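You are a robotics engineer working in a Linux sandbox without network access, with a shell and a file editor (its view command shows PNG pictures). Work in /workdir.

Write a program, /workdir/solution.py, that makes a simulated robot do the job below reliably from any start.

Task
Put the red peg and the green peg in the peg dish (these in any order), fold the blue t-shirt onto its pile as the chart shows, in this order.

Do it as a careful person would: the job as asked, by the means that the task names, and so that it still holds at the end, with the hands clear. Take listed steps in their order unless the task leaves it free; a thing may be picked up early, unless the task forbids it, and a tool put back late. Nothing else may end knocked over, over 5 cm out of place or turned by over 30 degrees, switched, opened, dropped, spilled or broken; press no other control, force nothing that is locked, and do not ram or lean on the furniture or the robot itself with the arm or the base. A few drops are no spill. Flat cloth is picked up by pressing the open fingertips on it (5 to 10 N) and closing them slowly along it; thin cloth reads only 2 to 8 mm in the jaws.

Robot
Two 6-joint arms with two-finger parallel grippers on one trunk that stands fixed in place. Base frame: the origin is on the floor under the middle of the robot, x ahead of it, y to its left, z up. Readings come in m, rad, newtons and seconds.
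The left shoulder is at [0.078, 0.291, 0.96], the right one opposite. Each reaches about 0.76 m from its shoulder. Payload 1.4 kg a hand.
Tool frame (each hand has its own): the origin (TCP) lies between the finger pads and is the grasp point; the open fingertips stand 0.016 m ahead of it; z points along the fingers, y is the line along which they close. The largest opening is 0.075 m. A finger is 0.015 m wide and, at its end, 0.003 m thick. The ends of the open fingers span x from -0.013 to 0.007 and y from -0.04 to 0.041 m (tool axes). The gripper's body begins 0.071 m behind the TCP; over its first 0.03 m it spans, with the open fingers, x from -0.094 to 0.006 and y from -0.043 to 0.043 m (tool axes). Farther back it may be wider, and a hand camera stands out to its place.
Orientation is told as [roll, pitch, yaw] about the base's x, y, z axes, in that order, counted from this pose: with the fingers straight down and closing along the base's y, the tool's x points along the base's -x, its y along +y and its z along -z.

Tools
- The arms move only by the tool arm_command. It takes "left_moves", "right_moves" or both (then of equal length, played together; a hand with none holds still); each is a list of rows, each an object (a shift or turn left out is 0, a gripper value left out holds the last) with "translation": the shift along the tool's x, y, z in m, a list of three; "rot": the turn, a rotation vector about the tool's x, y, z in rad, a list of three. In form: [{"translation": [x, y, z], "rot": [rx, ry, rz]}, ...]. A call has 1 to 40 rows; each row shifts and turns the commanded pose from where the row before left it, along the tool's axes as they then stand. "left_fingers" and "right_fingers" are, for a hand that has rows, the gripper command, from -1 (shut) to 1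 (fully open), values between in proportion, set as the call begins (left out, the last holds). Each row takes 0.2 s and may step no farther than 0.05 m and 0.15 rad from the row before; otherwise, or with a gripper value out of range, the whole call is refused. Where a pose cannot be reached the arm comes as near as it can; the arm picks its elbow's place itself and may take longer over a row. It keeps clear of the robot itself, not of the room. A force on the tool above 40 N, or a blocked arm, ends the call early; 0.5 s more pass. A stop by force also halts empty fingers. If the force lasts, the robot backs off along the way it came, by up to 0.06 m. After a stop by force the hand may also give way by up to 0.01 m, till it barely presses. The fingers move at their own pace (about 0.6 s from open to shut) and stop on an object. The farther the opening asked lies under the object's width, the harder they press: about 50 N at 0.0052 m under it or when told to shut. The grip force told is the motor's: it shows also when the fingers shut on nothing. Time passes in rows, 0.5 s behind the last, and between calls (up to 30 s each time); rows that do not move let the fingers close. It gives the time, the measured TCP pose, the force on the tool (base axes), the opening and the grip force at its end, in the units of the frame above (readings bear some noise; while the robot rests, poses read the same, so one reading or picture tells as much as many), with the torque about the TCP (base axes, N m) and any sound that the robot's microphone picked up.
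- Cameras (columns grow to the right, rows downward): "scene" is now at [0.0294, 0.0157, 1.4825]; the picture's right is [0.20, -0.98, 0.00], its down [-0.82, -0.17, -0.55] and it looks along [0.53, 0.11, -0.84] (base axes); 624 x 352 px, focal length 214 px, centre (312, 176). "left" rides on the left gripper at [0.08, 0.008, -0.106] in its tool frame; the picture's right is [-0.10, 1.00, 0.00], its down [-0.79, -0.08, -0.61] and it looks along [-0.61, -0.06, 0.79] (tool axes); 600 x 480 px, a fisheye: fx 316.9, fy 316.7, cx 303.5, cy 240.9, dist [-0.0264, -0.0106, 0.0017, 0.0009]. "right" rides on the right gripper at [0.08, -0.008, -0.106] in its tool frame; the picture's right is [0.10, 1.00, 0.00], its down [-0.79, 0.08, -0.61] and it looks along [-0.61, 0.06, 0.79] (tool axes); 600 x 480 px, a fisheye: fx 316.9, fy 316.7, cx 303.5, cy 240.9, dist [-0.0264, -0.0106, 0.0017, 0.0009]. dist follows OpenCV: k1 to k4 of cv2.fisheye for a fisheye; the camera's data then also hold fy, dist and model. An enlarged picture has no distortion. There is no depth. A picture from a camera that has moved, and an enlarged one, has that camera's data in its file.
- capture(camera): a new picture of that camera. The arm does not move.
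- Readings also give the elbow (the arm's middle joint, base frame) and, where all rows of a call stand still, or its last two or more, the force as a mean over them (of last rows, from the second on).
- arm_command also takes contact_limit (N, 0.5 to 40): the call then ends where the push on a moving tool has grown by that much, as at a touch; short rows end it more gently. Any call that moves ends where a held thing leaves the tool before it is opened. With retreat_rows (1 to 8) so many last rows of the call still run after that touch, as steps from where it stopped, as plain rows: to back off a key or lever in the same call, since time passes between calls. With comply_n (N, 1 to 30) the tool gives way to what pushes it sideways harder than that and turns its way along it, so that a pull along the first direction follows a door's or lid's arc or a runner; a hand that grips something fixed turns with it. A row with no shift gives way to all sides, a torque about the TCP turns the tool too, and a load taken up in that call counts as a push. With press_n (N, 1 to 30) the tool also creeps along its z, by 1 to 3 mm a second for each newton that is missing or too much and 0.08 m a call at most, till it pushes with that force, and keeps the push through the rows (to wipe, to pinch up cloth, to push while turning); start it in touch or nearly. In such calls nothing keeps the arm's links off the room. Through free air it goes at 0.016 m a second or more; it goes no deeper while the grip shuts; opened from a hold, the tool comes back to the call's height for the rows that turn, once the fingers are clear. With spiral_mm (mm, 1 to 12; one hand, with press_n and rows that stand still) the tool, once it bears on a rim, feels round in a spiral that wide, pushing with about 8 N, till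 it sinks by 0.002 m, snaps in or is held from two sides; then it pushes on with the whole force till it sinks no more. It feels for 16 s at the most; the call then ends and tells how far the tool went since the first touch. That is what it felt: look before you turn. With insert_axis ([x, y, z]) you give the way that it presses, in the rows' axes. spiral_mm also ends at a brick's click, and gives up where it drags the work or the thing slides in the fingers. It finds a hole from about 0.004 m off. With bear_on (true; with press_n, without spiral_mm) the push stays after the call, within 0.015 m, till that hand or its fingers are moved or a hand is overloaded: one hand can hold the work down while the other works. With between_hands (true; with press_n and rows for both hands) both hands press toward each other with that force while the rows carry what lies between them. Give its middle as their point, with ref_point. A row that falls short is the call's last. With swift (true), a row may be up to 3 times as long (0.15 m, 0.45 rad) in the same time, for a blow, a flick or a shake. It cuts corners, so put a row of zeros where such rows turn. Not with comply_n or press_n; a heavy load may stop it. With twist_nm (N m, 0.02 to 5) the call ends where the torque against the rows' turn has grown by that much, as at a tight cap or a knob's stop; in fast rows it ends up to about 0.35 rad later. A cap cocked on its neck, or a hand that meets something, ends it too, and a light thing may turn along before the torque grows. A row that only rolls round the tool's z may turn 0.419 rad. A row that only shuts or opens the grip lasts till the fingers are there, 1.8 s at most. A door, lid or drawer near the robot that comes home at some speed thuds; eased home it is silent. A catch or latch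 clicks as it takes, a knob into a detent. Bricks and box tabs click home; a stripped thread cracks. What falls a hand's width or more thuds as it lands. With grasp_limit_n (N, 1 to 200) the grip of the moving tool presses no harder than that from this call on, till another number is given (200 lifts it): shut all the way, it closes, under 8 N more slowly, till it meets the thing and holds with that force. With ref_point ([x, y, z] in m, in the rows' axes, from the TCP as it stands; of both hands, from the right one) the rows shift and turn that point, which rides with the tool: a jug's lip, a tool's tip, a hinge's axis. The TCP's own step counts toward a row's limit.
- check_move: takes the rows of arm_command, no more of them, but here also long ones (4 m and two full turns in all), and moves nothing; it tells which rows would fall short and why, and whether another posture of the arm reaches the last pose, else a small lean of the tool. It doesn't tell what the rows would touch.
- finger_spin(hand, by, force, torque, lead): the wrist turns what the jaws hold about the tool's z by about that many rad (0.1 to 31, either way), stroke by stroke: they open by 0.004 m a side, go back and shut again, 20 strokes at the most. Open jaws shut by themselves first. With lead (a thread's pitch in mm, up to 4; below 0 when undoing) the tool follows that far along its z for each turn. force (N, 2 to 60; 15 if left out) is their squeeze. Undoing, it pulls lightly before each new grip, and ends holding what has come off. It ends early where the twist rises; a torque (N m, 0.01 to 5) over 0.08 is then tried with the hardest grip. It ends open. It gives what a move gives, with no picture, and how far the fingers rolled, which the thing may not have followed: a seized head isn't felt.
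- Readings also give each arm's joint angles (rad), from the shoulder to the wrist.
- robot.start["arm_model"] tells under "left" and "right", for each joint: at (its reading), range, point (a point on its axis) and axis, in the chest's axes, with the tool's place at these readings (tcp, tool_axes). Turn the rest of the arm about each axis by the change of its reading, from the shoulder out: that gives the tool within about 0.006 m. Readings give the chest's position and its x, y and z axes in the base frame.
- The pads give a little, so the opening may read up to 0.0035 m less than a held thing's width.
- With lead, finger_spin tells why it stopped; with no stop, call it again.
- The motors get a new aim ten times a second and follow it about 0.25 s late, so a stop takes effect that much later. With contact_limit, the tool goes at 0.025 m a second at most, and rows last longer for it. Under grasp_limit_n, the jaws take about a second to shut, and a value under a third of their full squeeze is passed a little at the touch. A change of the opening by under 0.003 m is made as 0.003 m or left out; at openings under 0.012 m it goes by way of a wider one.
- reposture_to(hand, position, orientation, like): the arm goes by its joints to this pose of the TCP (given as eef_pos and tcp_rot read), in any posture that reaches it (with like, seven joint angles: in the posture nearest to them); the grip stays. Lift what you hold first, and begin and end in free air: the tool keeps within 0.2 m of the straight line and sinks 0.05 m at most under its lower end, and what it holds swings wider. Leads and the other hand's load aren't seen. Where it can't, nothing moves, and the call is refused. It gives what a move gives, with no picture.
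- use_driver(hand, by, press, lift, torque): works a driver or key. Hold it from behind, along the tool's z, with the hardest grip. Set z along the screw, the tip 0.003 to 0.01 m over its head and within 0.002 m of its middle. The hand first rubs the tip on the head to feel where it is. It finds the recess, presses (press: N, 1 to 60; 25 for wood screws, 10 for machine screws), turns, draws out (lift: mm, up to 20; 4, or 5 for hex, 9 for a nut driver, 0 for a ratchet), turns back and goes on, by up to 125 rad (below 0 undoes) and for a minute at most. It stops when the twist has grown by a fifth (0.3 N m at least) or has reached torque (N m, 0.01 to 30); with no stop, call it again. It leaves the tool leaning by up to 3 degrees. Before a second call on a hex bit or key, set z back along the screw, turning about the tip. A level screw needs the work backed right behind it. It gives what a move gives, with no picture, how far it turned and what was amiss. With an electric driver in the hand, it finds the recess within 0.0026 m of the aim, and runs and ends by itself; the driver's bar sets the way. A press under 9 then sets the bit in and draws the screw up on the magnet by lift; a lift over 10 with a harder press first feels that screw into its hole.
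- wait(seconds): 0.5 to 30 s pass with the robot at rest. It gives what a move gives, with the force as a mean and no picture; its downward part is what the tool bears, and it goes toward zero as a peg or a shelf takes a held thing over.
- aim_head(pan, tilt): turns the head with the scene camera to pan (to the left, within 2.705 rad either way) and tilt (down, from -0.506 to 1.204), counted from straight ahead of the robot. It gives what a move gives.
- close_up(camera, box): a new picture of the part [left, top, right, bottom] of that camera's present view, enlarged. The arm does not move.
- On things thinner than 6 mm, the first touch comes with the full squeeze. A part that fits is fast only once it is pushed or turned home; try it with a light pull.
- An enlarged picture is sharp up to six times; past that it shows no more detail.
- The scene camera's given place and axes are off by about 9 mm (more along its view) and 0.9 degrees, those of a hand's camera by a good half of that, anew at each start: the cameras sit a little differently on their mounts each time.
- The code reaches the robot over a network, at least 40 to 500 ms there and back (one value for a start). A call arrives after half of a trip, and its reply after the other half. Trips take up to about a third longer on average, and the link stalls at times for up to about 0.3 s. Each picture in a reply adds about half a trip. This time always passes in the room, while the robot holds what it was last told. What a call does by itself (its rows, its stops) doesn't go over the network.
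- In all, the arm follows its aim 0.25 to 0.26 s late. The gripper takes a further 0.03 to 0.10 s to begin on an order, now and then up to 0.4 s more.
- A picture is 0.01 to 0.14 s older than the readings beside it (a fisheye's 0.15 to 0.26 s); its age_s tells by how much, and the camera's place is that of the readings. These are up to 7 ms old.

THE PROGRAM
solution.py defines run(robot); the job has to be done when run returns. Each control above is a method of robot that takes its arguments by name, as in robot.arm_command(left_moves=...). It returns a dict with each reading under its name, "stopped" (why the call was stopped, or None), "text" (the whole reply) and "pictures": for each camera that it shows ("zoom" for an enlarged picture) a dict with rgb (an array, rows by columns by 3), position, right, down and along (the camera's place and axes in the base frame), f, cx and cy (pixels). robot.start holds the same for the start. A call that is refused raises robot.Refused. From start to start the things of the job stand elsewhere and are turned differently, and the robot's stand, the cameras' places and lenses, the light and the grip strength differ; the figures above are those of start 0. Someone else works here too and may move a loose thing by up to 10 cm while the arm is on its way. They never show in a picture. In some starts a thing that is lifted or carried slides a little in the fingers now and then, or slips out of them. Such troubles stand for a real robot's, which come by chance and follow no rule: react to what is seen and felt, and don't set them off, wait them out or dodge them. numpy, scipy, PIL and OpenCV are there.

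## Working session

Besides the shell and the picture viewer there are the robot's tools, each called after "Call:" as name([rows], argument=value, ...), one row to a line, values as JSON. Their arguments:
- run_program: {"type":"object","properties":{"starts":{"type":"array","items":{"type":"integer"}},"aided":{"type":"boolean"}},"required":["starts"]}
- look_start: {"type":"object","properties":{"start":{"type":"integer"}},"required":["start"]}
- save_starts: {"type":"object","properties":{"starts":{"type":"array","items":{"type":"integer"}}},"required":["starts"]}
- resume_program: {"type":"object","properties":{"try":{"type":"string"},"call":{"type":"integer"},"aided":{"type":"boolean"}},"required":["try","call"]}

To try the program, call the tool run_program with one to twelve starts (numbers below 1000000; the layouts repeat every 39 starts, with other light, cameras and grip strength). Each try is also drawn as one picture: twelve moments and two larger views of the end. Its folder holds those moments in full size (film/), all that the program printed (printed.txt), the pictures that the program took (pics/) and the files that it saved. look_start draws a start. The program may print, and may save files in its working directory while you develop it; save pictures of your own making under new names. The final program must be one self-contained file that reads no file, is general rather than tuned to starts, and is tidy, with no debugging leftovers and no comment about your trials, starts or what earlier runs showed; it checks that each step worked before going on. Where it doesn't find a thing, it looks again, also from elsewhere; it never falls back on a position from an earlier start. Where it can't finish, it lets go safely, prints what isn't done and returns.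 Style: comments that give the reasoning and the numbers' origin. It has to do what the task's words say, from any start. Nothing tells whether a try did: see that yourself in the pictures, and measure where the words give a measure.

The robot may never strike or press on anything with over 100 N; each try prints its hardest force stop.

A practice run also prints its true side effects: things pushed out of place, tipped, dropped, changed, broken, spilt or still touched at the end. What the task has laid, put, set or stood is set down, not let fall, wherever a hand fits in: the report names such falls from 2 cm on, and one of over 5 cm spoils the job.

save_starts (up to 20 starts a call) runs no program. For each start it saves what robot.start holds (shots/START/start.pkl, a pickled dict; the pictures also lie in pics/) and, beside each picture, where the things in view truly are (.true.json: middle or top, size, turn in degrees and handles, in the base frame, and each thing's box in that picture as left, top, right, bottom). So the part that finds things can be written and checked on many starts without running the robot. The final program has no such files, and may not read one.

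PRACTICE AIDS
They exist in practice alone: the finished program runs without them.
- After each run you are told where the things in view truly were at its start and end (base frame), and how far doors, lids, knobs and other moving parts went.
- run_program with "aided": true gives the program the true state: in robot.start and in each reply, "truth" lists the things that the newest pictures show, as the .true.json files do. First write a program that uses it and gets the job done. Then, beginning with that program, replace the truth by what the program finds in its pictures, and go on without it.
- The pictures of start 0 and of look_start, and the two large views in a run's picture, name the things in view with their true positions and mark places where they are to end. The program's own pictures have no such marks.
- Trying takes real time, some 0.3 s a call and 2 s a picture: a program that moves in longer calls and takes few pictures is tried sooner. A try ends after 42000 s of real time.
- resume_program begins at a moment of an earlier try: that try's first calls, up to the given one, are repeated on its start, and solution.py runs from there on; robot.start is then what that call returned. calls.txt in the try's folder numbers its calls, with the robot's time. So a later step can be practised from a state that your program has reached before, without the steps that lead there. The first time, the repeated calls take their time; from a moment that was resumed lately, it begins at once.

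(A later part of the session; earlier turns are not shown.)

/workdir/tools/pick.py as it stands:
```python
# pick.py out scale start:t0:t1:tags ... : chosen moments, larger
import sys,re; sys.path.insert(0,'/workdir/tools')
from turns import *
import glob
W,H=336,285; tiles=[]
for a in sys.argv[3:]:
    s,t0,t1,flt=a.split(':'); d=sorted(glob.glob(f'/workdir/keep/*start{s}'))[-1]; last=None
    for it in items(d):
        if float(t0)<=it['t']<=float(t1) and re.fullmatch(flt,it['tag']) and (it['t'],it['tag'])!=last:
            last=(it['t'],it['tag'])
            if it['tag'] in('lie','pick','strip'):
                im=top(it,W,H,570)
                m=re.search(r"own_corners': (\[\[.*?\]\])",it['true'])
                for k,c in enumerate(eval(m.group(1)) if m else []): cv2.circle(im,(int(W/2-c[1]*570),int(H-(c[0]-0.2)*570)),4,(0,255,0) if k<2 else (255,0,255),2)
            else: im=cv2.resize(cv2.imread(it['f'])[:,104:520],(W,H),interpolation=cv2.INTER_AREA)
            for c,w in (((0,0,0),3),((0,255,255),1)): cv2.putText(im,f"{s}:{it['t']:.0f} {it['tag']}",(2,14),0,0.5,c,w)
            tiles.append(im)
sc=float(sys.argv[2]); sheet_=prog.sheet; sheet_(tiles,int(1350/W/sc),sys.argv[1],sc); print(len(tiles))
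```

View /workdir/view/a.png

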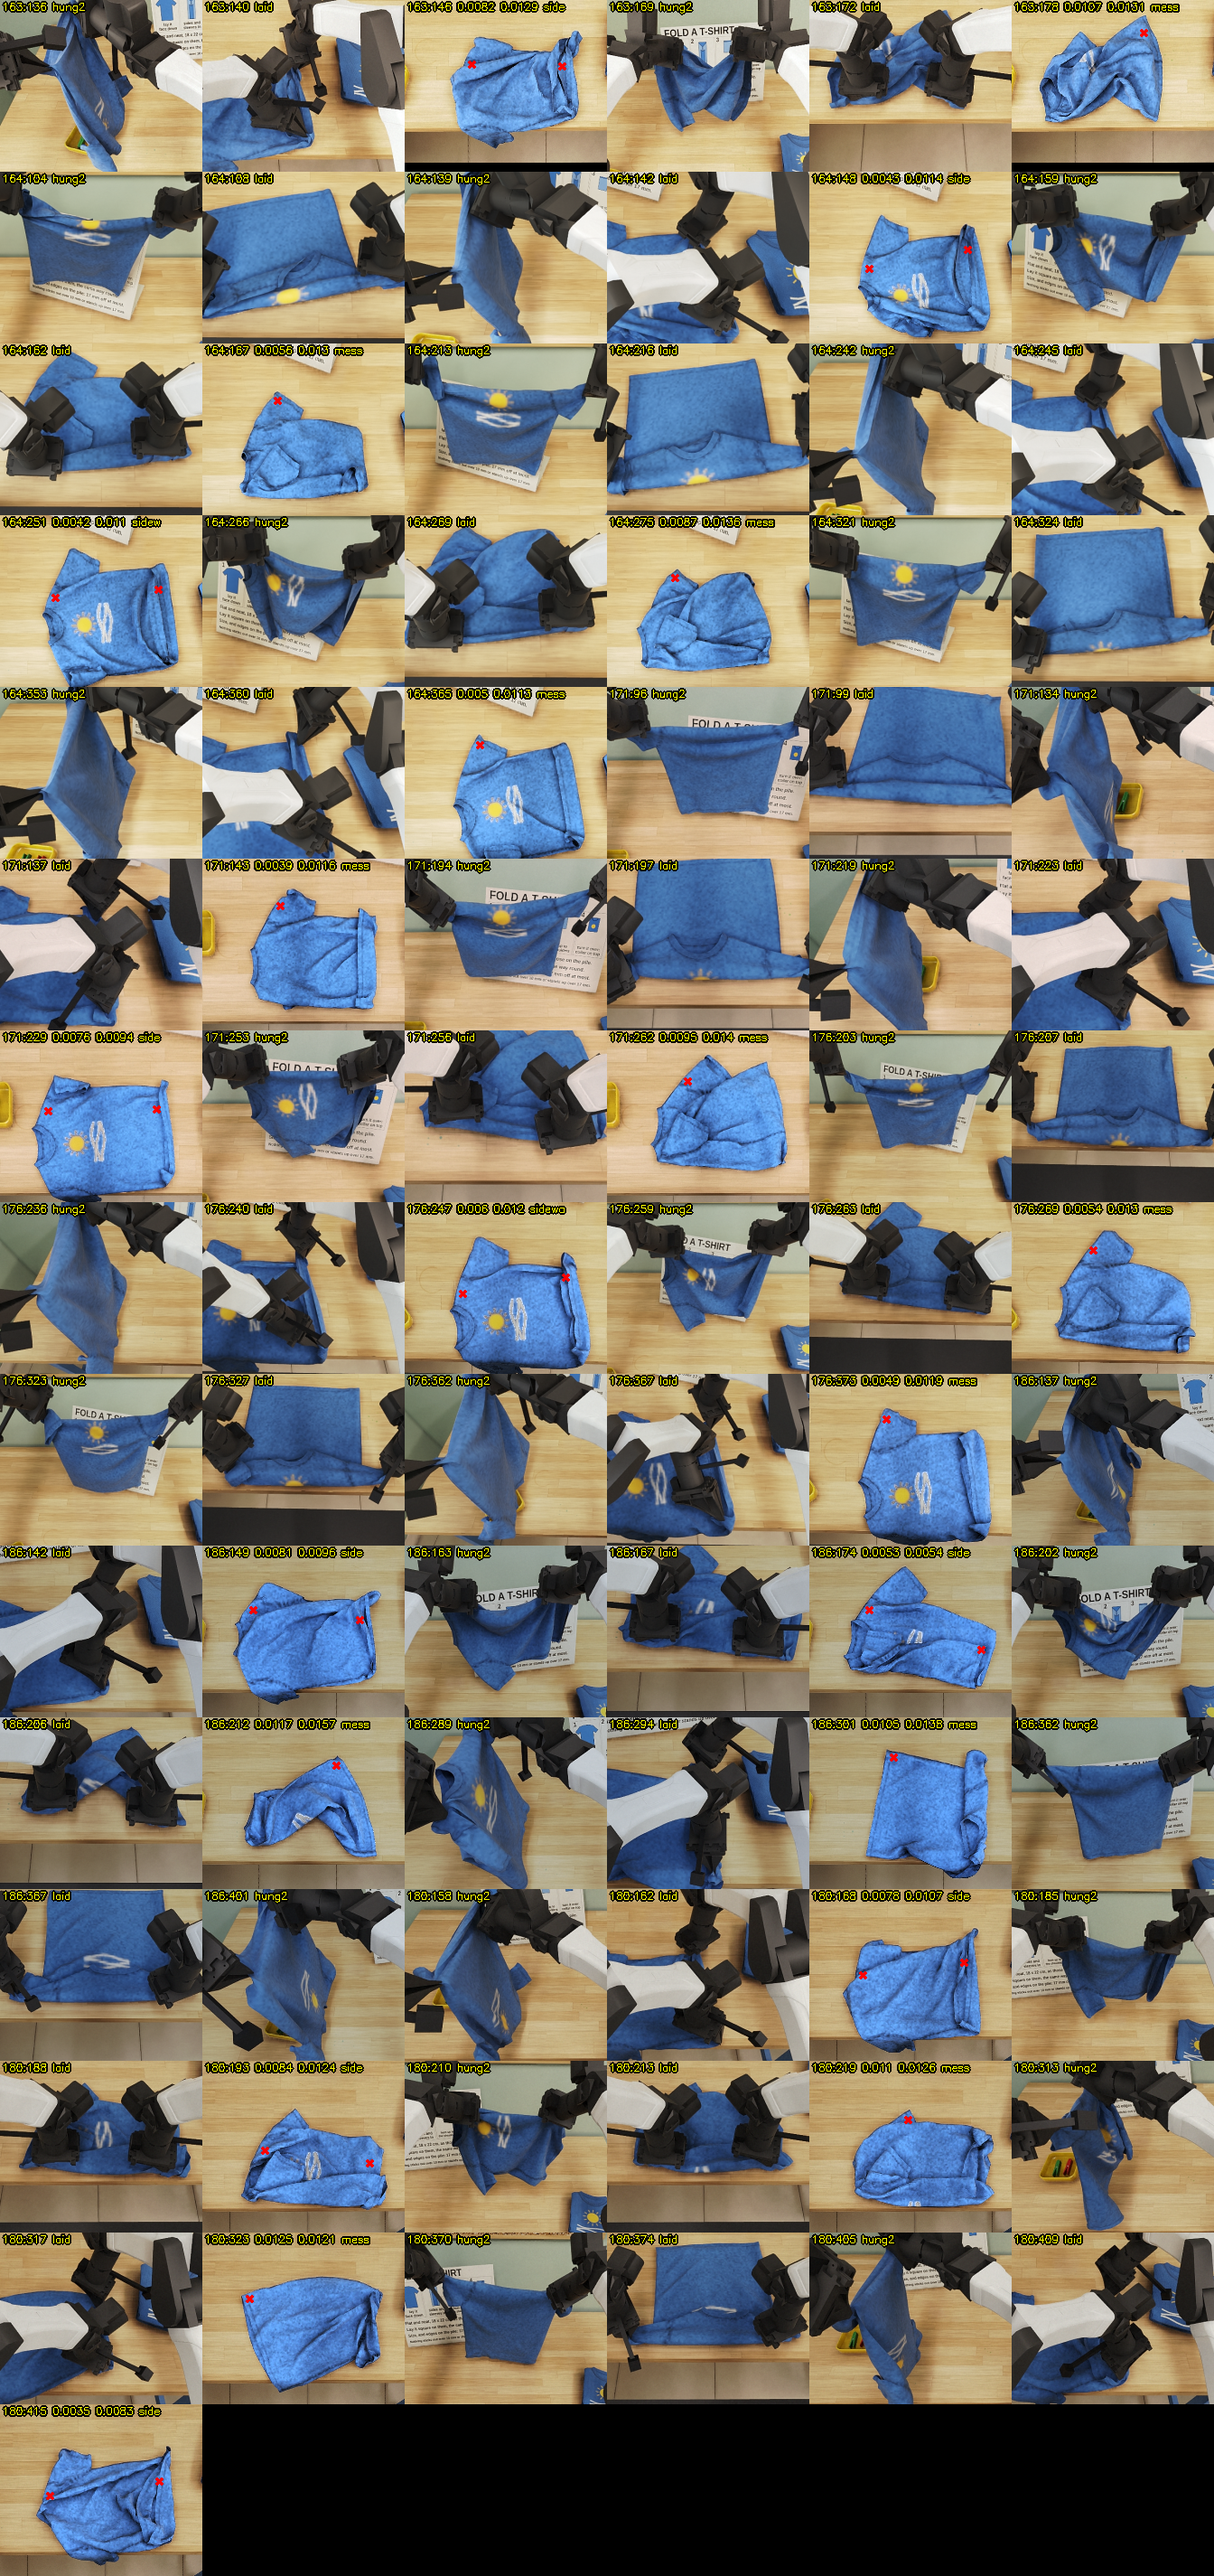

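```bash
cd /workdir; python tools/pick.py view/a.png 1 160:175:183:lie 163:140:147:lie 164:140:149:lie 164:245:252:lie 164:360:366:lie 167:170:178:lie 171:140:144:lie 171:225:230:lie 175:125:131:lie 176:240:248:lie 176:370:374:lie 180:160:169:lie 180:410:416:lie 181:165:170:lie 186:145:150:lie 192:155:160:lie 192:345:350:lie 193:155:160:lie 193:375:381:lie 186:295:302:lie
```

```text
20
```

View /workdir/view/a.png

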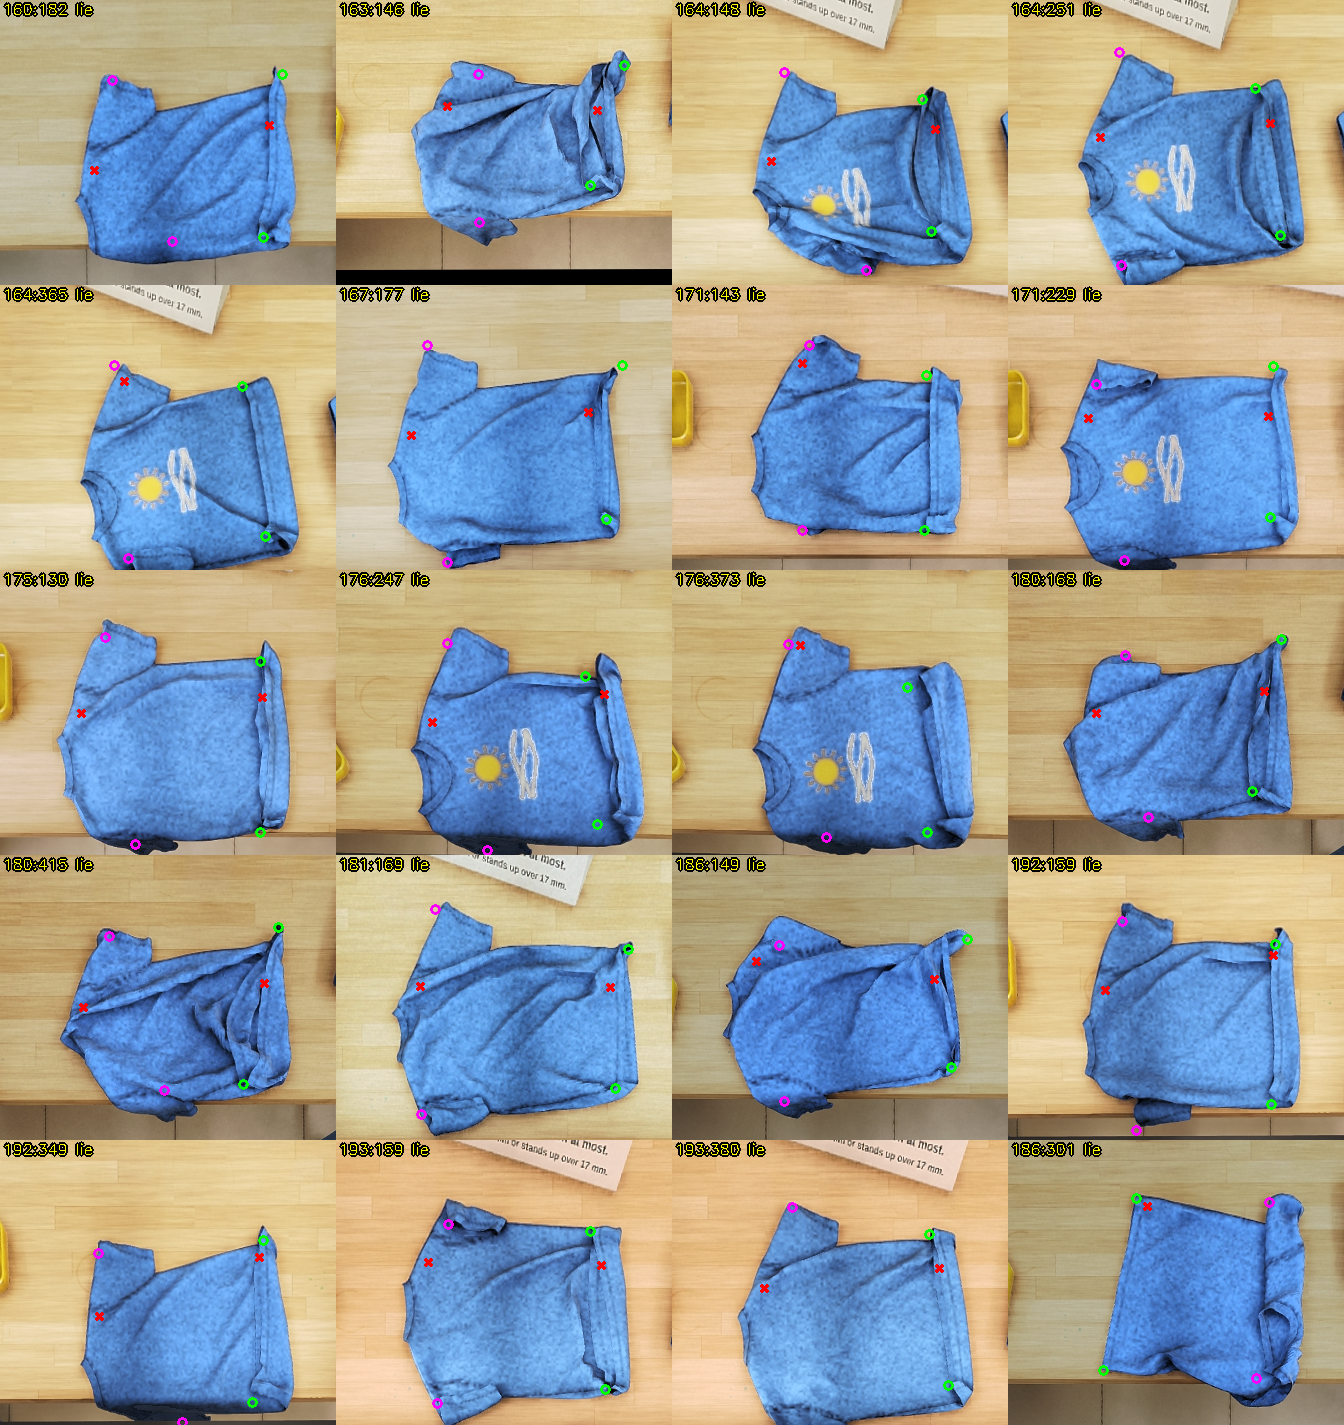

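```bash
cd /workdir; python tools/pick.py view/a.png 1 160:280:450:'lie|strip|pick|folded|pinched|package|ONPILE' 167:265:430:'lie|strip|pick|folded|pinched|package|ONPILE'; for s in 160 167 175 181 193 192; do echo == $s; grep -E "box|package|on pile|far fold|SLIP|Not done|hung 0" keep/041_start$s/log.txt | grep -v "t=" | cut -c1-260 | grep -v profile | tail -12; done
```

```text
23
== 160
   # far fold: widths {1: np.float64(0.15883632337468656), 0: np.float64(0.15536266771524412)} points {1: np.float64(0.2092678154788651), 0: np.float64(0.29413397890397314)}
   # box [ 0.387 -0.012] 87.6509 size 0.1727 0.4155 fill 0.9945 widths [0.169 0.177 0.17  0.173 0.171]
   # package [0.395 0.082] 84.2131 size 0.1909 0.2112 fill 0.9916
   # package [0.382 0.107] 174.8434 size 0.1844 0.2205 fill 0.9882
   # package [0.383 0.107] 174.8434 size 0.1844 0.2202 fill 0.9887
   # box [0.383 0.107] 174.8434 size 0.1844 0.2202 fill 0.9887 widths [0.178 0.182 0.19  0.19  0.172]
   # hung 0.2002 spread 0.1477 points {np.int64(0): array([0.481, 0.174]), np.int64(1): array([0.466, 0.027])}
   # TRUE package {'own_corners': [[0.549, -0.104, 0.836], [0.553, -0.228, 0.839], [0.571, -0.123, 0.862], [0.529, -0.176, 0.88]], 'neck': [0.586, -0.172, 0.801], 'lies_open': 0.1, 'top_z': 1.033, 'size': None, 'centre': [0.56, -0.169, 0.924], 'yaw': None} tip
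   # TRUE package {'own_corners': [[0.492, -0.095, 0.788], [0.49, -0.258, 0.786], [0.477, -0.148, 0.793], [0.458, -0.187, 0.787]], 'neck': [0.54, -0.193, 0.781], 'lies_open': 0.29, 'top_z': 0.815, 'size': None, 'centre': [0.419, -0.193, 0.795], 'yaw': None} ti
   # on pile: pile [ 0.415 -0.176] 8.21 box [ 0.006 -0.004] -2.2918 0.1986 0.23 fill 0.9755 suns [(array([ 0.006, -0.022]), np.float64(-0.07265120443931306))]
   # on pile: pile [ 0.549 -0.362] 1.1282 box [ 0.006 -0.003] -4.5837 0.2015 0.2597 fill 0.9546 suns [(array([ 0.024, -0.021]), np.float64(-0.14754231238988336))]
== 167
   # far fold: widths {1: np.float64(0.158), 0: np.float64(0.152)} points {1: np.float64(0.19225980474645796), 0: np.float64(0.2518028995255619)}
   # box [ 0.374 -0.03 ] 88.2811 size 0.1701 0.4058 fill 0.9836 widths [0.167 0.173 0.165 0.169 0.161]
   # package [0.377 0.084] 80.2597 size 0.191 0.2059 fill 0.9656
   # package [0.385 0.138] 171.9786 size 0.1851 0.2138 fill 0.9634
   # package [0.383 0.136] 175.4163 size 0.1853 0.2136 fill 0.9669
   # box [0.383 0.136] 175.4163 size 0.1853 0.2136 fill 0.9669 widths [0.183 0.187 0.188 0.186 0.149]
   # hung 0.1936 spread 0.145 points {np.int64(0): array([0.473, 0.219]), np.int64(1): array([0.468, 0.056])}
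   # TRUE package {'own_corners': [[0.498, -0.076, 0.836], [0.552, -0.283, 0.826], [0.543, -0.189, 0.778], [0.515, -0.14, 0.922]], 'neck': [0.577, -0.129, 0.77], 'lies_open': 0.13, 'top_z': 1.013, 'size': None, 'centre': [0.544, -0.166, 0.896], 'yaw': None} ti
   # TRUE package {'own_corners': [[0.451, -0.093, 0.742], [0.508, -0.284, 0.774], [0.529, -0.196, 0.756], [0.392, -0.152, 0.786]], 'neck': [0.515, -0.132, 0.768], 'lies_open': 0.33, 'top_z': 0.818, 'size': None, 'centre': [0.417, -0.181, 0.788], 'yaw': None} 
   # on pile: pile [ 0.397 -0.199] 10.0136 box [0.001 0.015] 7.4485 0.2297 0.2382 fill 0.9316 suns [(array([0.017, 0.026]), np.float64(0.32401788749186))]
   # on pile: pile [ 0.39  -0.144] 15.7432 box [ 0.003 -0.006] 1.7189 0.2227 0.2386 fill 0.9361 suns [(array([0.018, 0.008]), np.float64(0.22019177146022617))]
== 175
   # far fold: widths {1: np.float64(0.158), 0: np.float64(0.1604648074773584)} points {1: np.float64(0.1974753024056609), 0: np.float64(0.29864643234689936)}
   # box [ 0.377 -0.056] 87.0206 size 0.1683 0.4147 fill 0.9798 widths [0.151 0.159 0.165 0.171 0.175]
   # package [0.383 0.041] 88.7395 size 0.1826 0.2094 fill 0.9976
   # package [0.388 0.108] 173.1245 size 0.175 0.2195 fill 0.9999
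   # package [0.388 0.108] 173.1245 size 0.175 0.2195 fill 0.9999
   # box [0.388 0.108] 173.1245 size 0.175 0.2195 fill 0.9999 widths [0.17  0.171 0.172 0.18  0.18 ]
   # hung 0.1995 spread 0.1542 points {np.int64(0): array([0.485, 0.172]), np.int64(1): array([0.475, 0.021])}
   # TRUE package {'own_corners': [[0.538, -0.058, 0.835], [0.506, -0.197, 0.861], [0.569, -0.096, 0.869], [0.533, -0.182, 0.917]], 'neck': [0.568, -0.138, 0.815], 'lies_open': 0.09, 'top_z': 1.038, 'size': None, 'centre': [0.544, -0.15, 0.931], 'yaw': None} t
   # TRUE package {'own_corners': [[0.497, -0.049, 0.782], [0.445, -0.198, 0.79], [0.465, -0.089, 0.806], [0.403, -0.17, 0.794]], 'neck': [0.507, -0.137, 0.783], 'lies_open': 0.26, 'top_z': 0.822, 'size': None, 'centre': [0.394, -0.134, 0.798], 'yaw': None} ti
   # on pile: pile [ 0.418 -0.131] -6.8997 box [-0.002 -0.004] -1.7189 0.1874 0.2206 fill 0.9893 suns [(array([-0.01 , -0.001]), np.float64(0.03497376926310736))]
    box.push(lambda middle, angle: (beyond(length(middle - box.home[0]) - 0.018)
                                    + 0.1 * beyond(np.abs(wrap(angle - box.home[1])) - 0.2)), self.free(other.map))
== 181
   # far fold: widths {1: np.float64(0.16150995613465524), 0: np.float64(0.15541223399632442)} points {1: np.float64(0.21516394398076288), 0: np.float64(0.291593891109474)}
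   # box [ 0.375 -0.039] 88.0519 size 0.169 0.4093 fill 0.9892 widths [0.165 0.171 0.169 0.165 0.159]
   # package [0.382 0.091] 86.3331 size 0.1809 0.2079 fill 0.9743
   # package [0.398 0.099] 171.9786 size 0.1764 0.2209 fill 0.9738
   # package [0.398 0.099] 171.9786 size 0.1764 0.2208 fill 0.9738
   # box [0.398 0.099] 171.9786 size 0.1764 0.2208 fill 0.9738 widths [0.179 0.177 0.179 0.175 0.142]
   # hung 0.2008 spread 0.1434 points {np.int64(0): array([0.502, 0.163]), np.int64(1): array([0.472, 0.012])}
   # TRUE package {'own_corners': [[0.536, -0.092, 0.851], [0.536, -0.214, 0.837], [0.565, -0.107, 0.856], [0.529, -0.175, 0.903]], 'neck': [0.581, -0.134, 0.799], 'lies_open': 0.1, 'top_z': 1.032, 'size': None, 'centre': [0.553, -0.151, 0.924], 'yaw': None} t
   # TRUE package {'own_corners': [[0.474, -0.105, 0.788], [0.495, -0.23, 0.783], [0.471, -0.13, 0.803], [0.439, -0.201, 0.786]], 'neck': [0.533, -0.161, 0.781], 'lies_open': 0.28, 'top_z': 0.815, 'size': None, 'centre': [0.415, -0.186, 0.795], 'yaw': None} ti
   # on pile: pile [ 0.415 -0.191] 11.3727 box [ 0.011 -0.004] -2.2918 0.1921 0.2374 fill 0.9788 suns [(array([ 0.011, -0.017]), np.float64(-0.018974732571042097))]
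   # on pile: pile [ 0.463 -0.357] 6.3593 box [ 0.004 -0.002] -0.573 0.2045 0.2395 fill 0.9673 suns [(array([ 0.005, -0.015]), np.float64(0.0020179663022892314))]
== 193
   # far fold: widths {1: np.float64(0.158), 0: np.float64(0.16485505727929767)} points {1: np.float64(0.19485234511334532), 0: np.float64(0.2425932342977747)}
   # box [ 0.376 -0.045] 87.0206 size 0.1676 0.4218 fill 0.965 widths [0.126 0.165 0.165 0.17  0.173]
   # package [0.385 0.062] 85.3017 size 0.1902 0.198 fill 0.994
    body.robot.close_up(camera='scene', box=np.clip([c - r, c + r], 0, [624, 352]).astype(int).ravel().tolist()); tell(body, tag)
== 192
   # far fold: widths {1: np.float64(0.158), 0: np.float64(0.15384773403030702)} points {1: np.float64(0.19572049121076857), 0: np.float64(0.29772677367959466)}
   # box [ 0.383 -0.04 ] 90.2865 size 0.1658 0.4082 fill 0.9922 widths [0.169 0.173 0.165 0.159 0.155]
   # package [0.388 0.057] 92.5783 size 0.1795 0.2149 fill 0.9826
   # package [0.39  0.108] 166.822 size 0.1739 0.2238 fill 0.9811
   # package [0.386 0.11 ] 175.9893 size 0.1738 0.2243 fill 0.979
   # box [0.386 0.11 ] 175.9893 size 0.1738 0.2243 fill 0.979 widths [0.175 0.178 0.176 0.167 0.148]
   # hung 0.2043 spread 0.1493 points {np.int64(0): array([0.476, 0.186]), np.int64(1): array([0.475, 0.028])}
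    look(body, 'package'); peek(body, BOTH)  #dev
    body.robot.close_up(camera='scene', box=np.clip([c - r, c + r], 0, [624, 352]).astype(int).ravel().tolist()); tell(body, tag)
```

View /workdir/view/a.png

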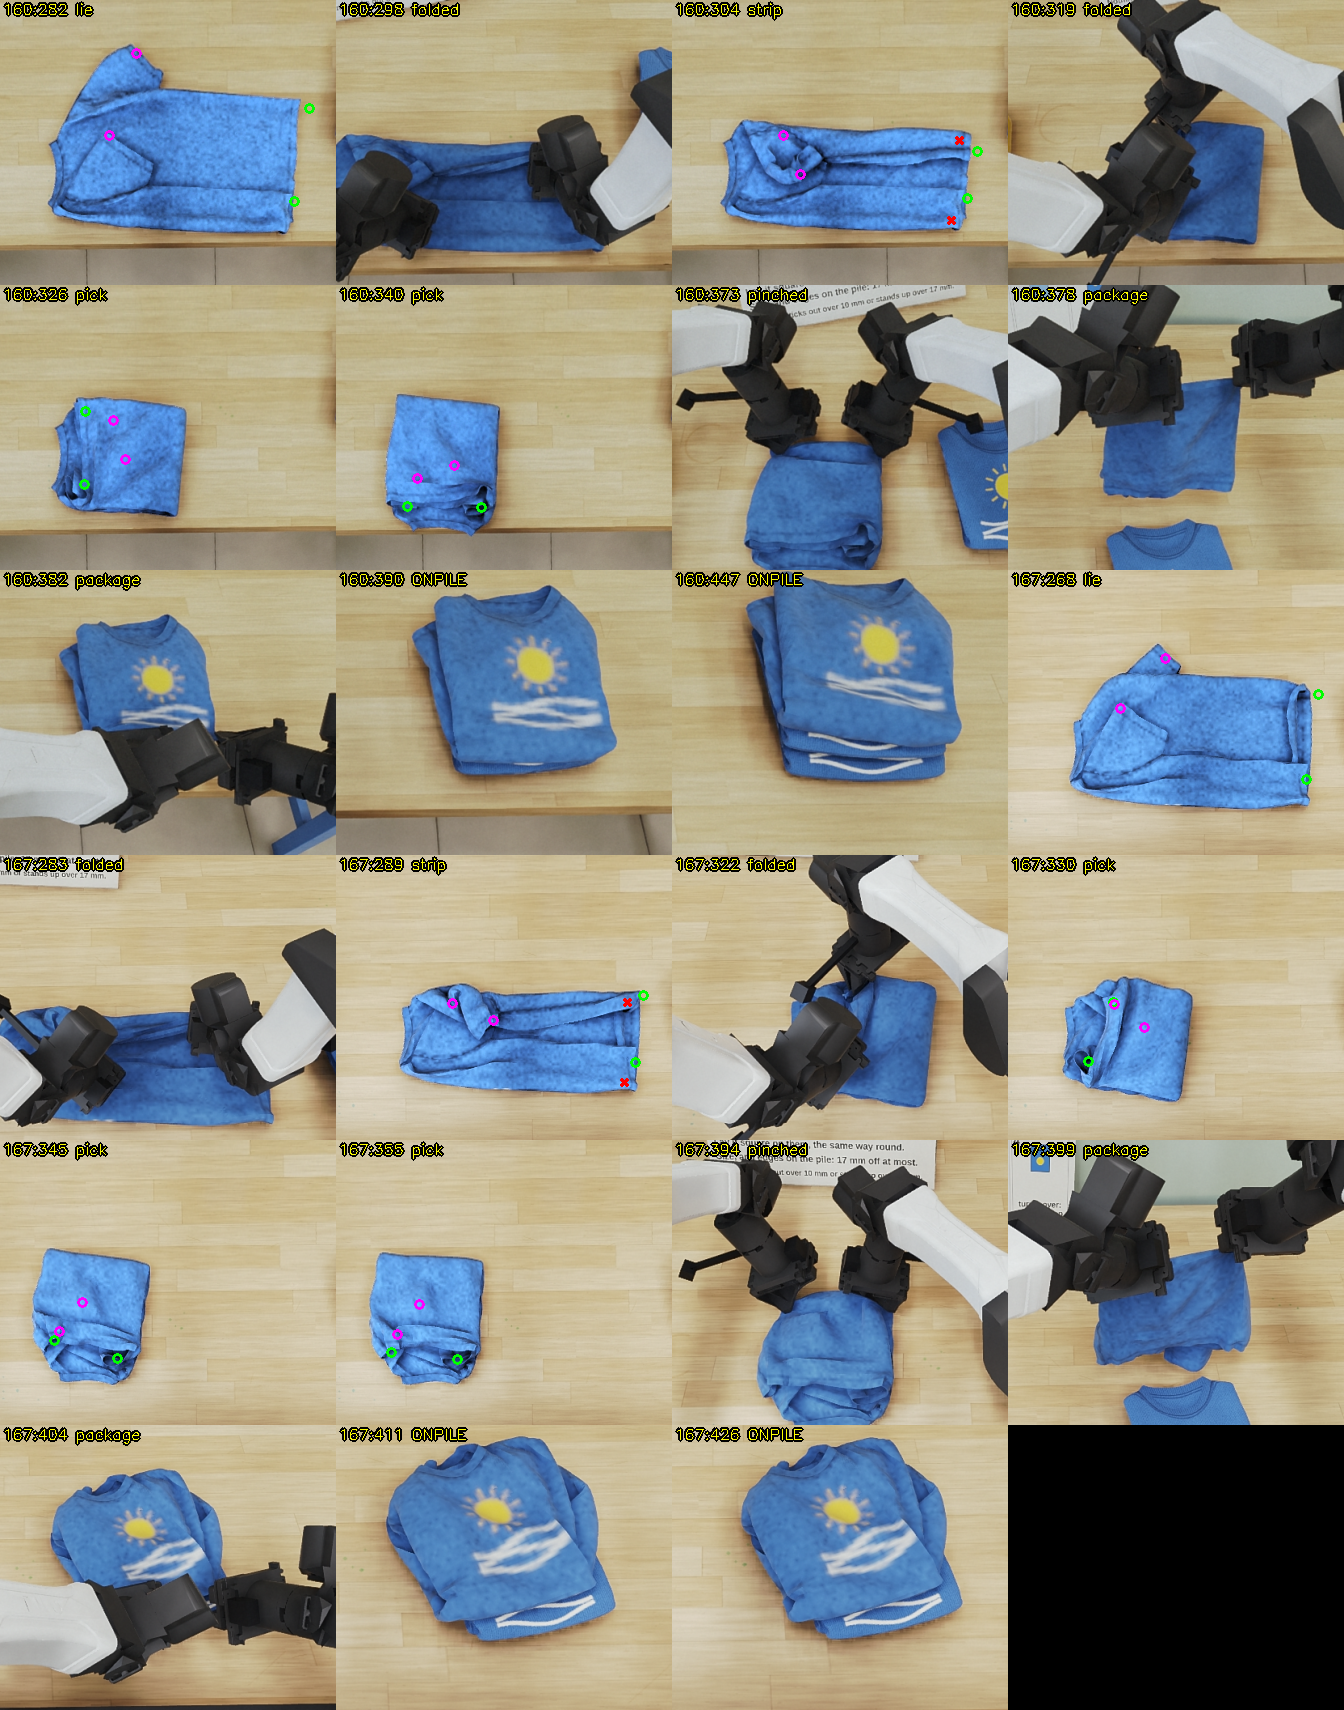

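```bash
cd /workdir; python tools/pick.py view/a.png 1 175:170:450:'lie|strip|pick|pinched|package|ONPILE' 181:200:430:'lie|strip|pick|pinched|package|ONPILE' 193:200:265:'lie|strip|pick|folded' 192:390:500:'lie|strip|pick|pinched'; tail -40 keep/041_start175/log.txt | cut -c1-220
```

```text
29
   # push pile side 3 slant 0.25 way 0.1669 turn 14.3447 expect [ 0.46  -0.292] hand 1 opening 0.075 short None
   # transit fault 0.0
185 t=279.8 cpu 0.2 real 6 arm_command right_moves=10 right_fingers=1.0 swift=True
      r p=[ 0.383 -0.003  0.866] F=[-0.6, 0.8, 0.1] w=0.075
      !! right hand out of reach, approached as far as the arm can: row 10 (row 10: joint 4 at its end (1 is at the shoulder); short by 0.012 m and 0.052 rad)
186 t=280.8 cpu 0.0 real 2 reposture_to hand=right position=[0.3831, -0.0029, 0.8656] orientation=[-0.01, 0.168, 1.417]
   # lag mm [-1.  1.  0.] mrad [-1.  3. -3.  2.  2.  1.]
   # transit fault 0.0
187 t=281.7 cpu 0.1 real 2 arm_command right_moves=1 right_fingers=1.0 swift=True
      r p=[ 0.382 -0.002  0.865] F=[-4.0, -3.1, -0.7] w=0.075
      !! right hand out of reach, approached as far as the arm can: row 1 (row 1: joint 4 at its end (1 is at the shoulder); short by 0.003 m and 0.035 rad)
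188 t=282.5 cpu 0.0 real 2 reposture_to hand=right position=[0.3816, -0.0023, 0.8653] orientation=[-0.007, 0.173, 1.429]
   # lag mm [1. 1. 2.] mrad [ 1.  1.  7. -1.  2.  0.]
   # transit fault 0.0
189 t=283.4 cpu 0.1 real 2 arm_command right_moves=1 right_fingers=1.0 swift=True
      r p=[ 0.381 -0.002  0.865] F=[1.3, 1.5, 0.5] w=0.075
      !! right hand out of reach, approached as far as the arm can: row 1 (row 1: joint 4 at its end (1 is at the shoulder); short by 0.003 m and 0.017 rad)
190 t=284.3 cpu 0.0 real 2 reposture_to hand=right position=[0.3814, -0.0023, 0.8647] orientation=[-0.003, 0.176, 1.429]
   # lag mm [ 0. -0.  1.] mrad [ 0. -0.  5. -5. -1. -1.]
   # Traceback (most recent call last):
  File "solution.py", line 1909, in run
    stage.restore()
    ~~~~~~~~~~~~~^^
  File "solution.py", line 1978, in restore
    _restore(s); on_pile(s.body, s.pile); note('TRUTH', true(s.body))
    ~~~~~~~~^^^
  File "solution.py", line 1435, in restore
    box.push(lambda middle, angle: (beyond(length(middle - box.home[0]) - 0.018)
    ~~~~~~~~^^^^^^^^^^^^^^^^^^^^^^^^^^^^^^^^^^^^^^^^^^^^^^^^^^^^^^^^^^^^^^^^^^^^
                                    + 0.1 * beyond(np.abs(wrap(angle - box.home[1])) - 0.2)), self.free(other.map))
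                                    ^^^^^^^^^^^^^^^^^^^^^^^^^^^^^^^^^^^^^^^^^^^^^^^^^^^^^^^^^^^^^^^^^^^^^^^^^^^^^^^
  File "solution.py", line 1153, in push
    body.transit({hand: shifted(hand, q, above)}, opening=opening)
    ~~~~~~~~~~~~^^^^^^^^^^^^^^^^^^^^^^^^^^^^^^^^^^^^^^^^^^^^^^^^^^
  File "solution.py", line 740, in transit
    raise Blocked('there is no free way for the arms')
<run_path>.Blocked: there is no free way for the arms

   # ALL DONE []
   # TRUE [('folded', [0.411, -0.131, 0.771], -97.0), ('folded', [0.42, -0.147, 0.75], -100.0), ('peg di', [0.48, 0.33, 0.755], -90.0)]
```

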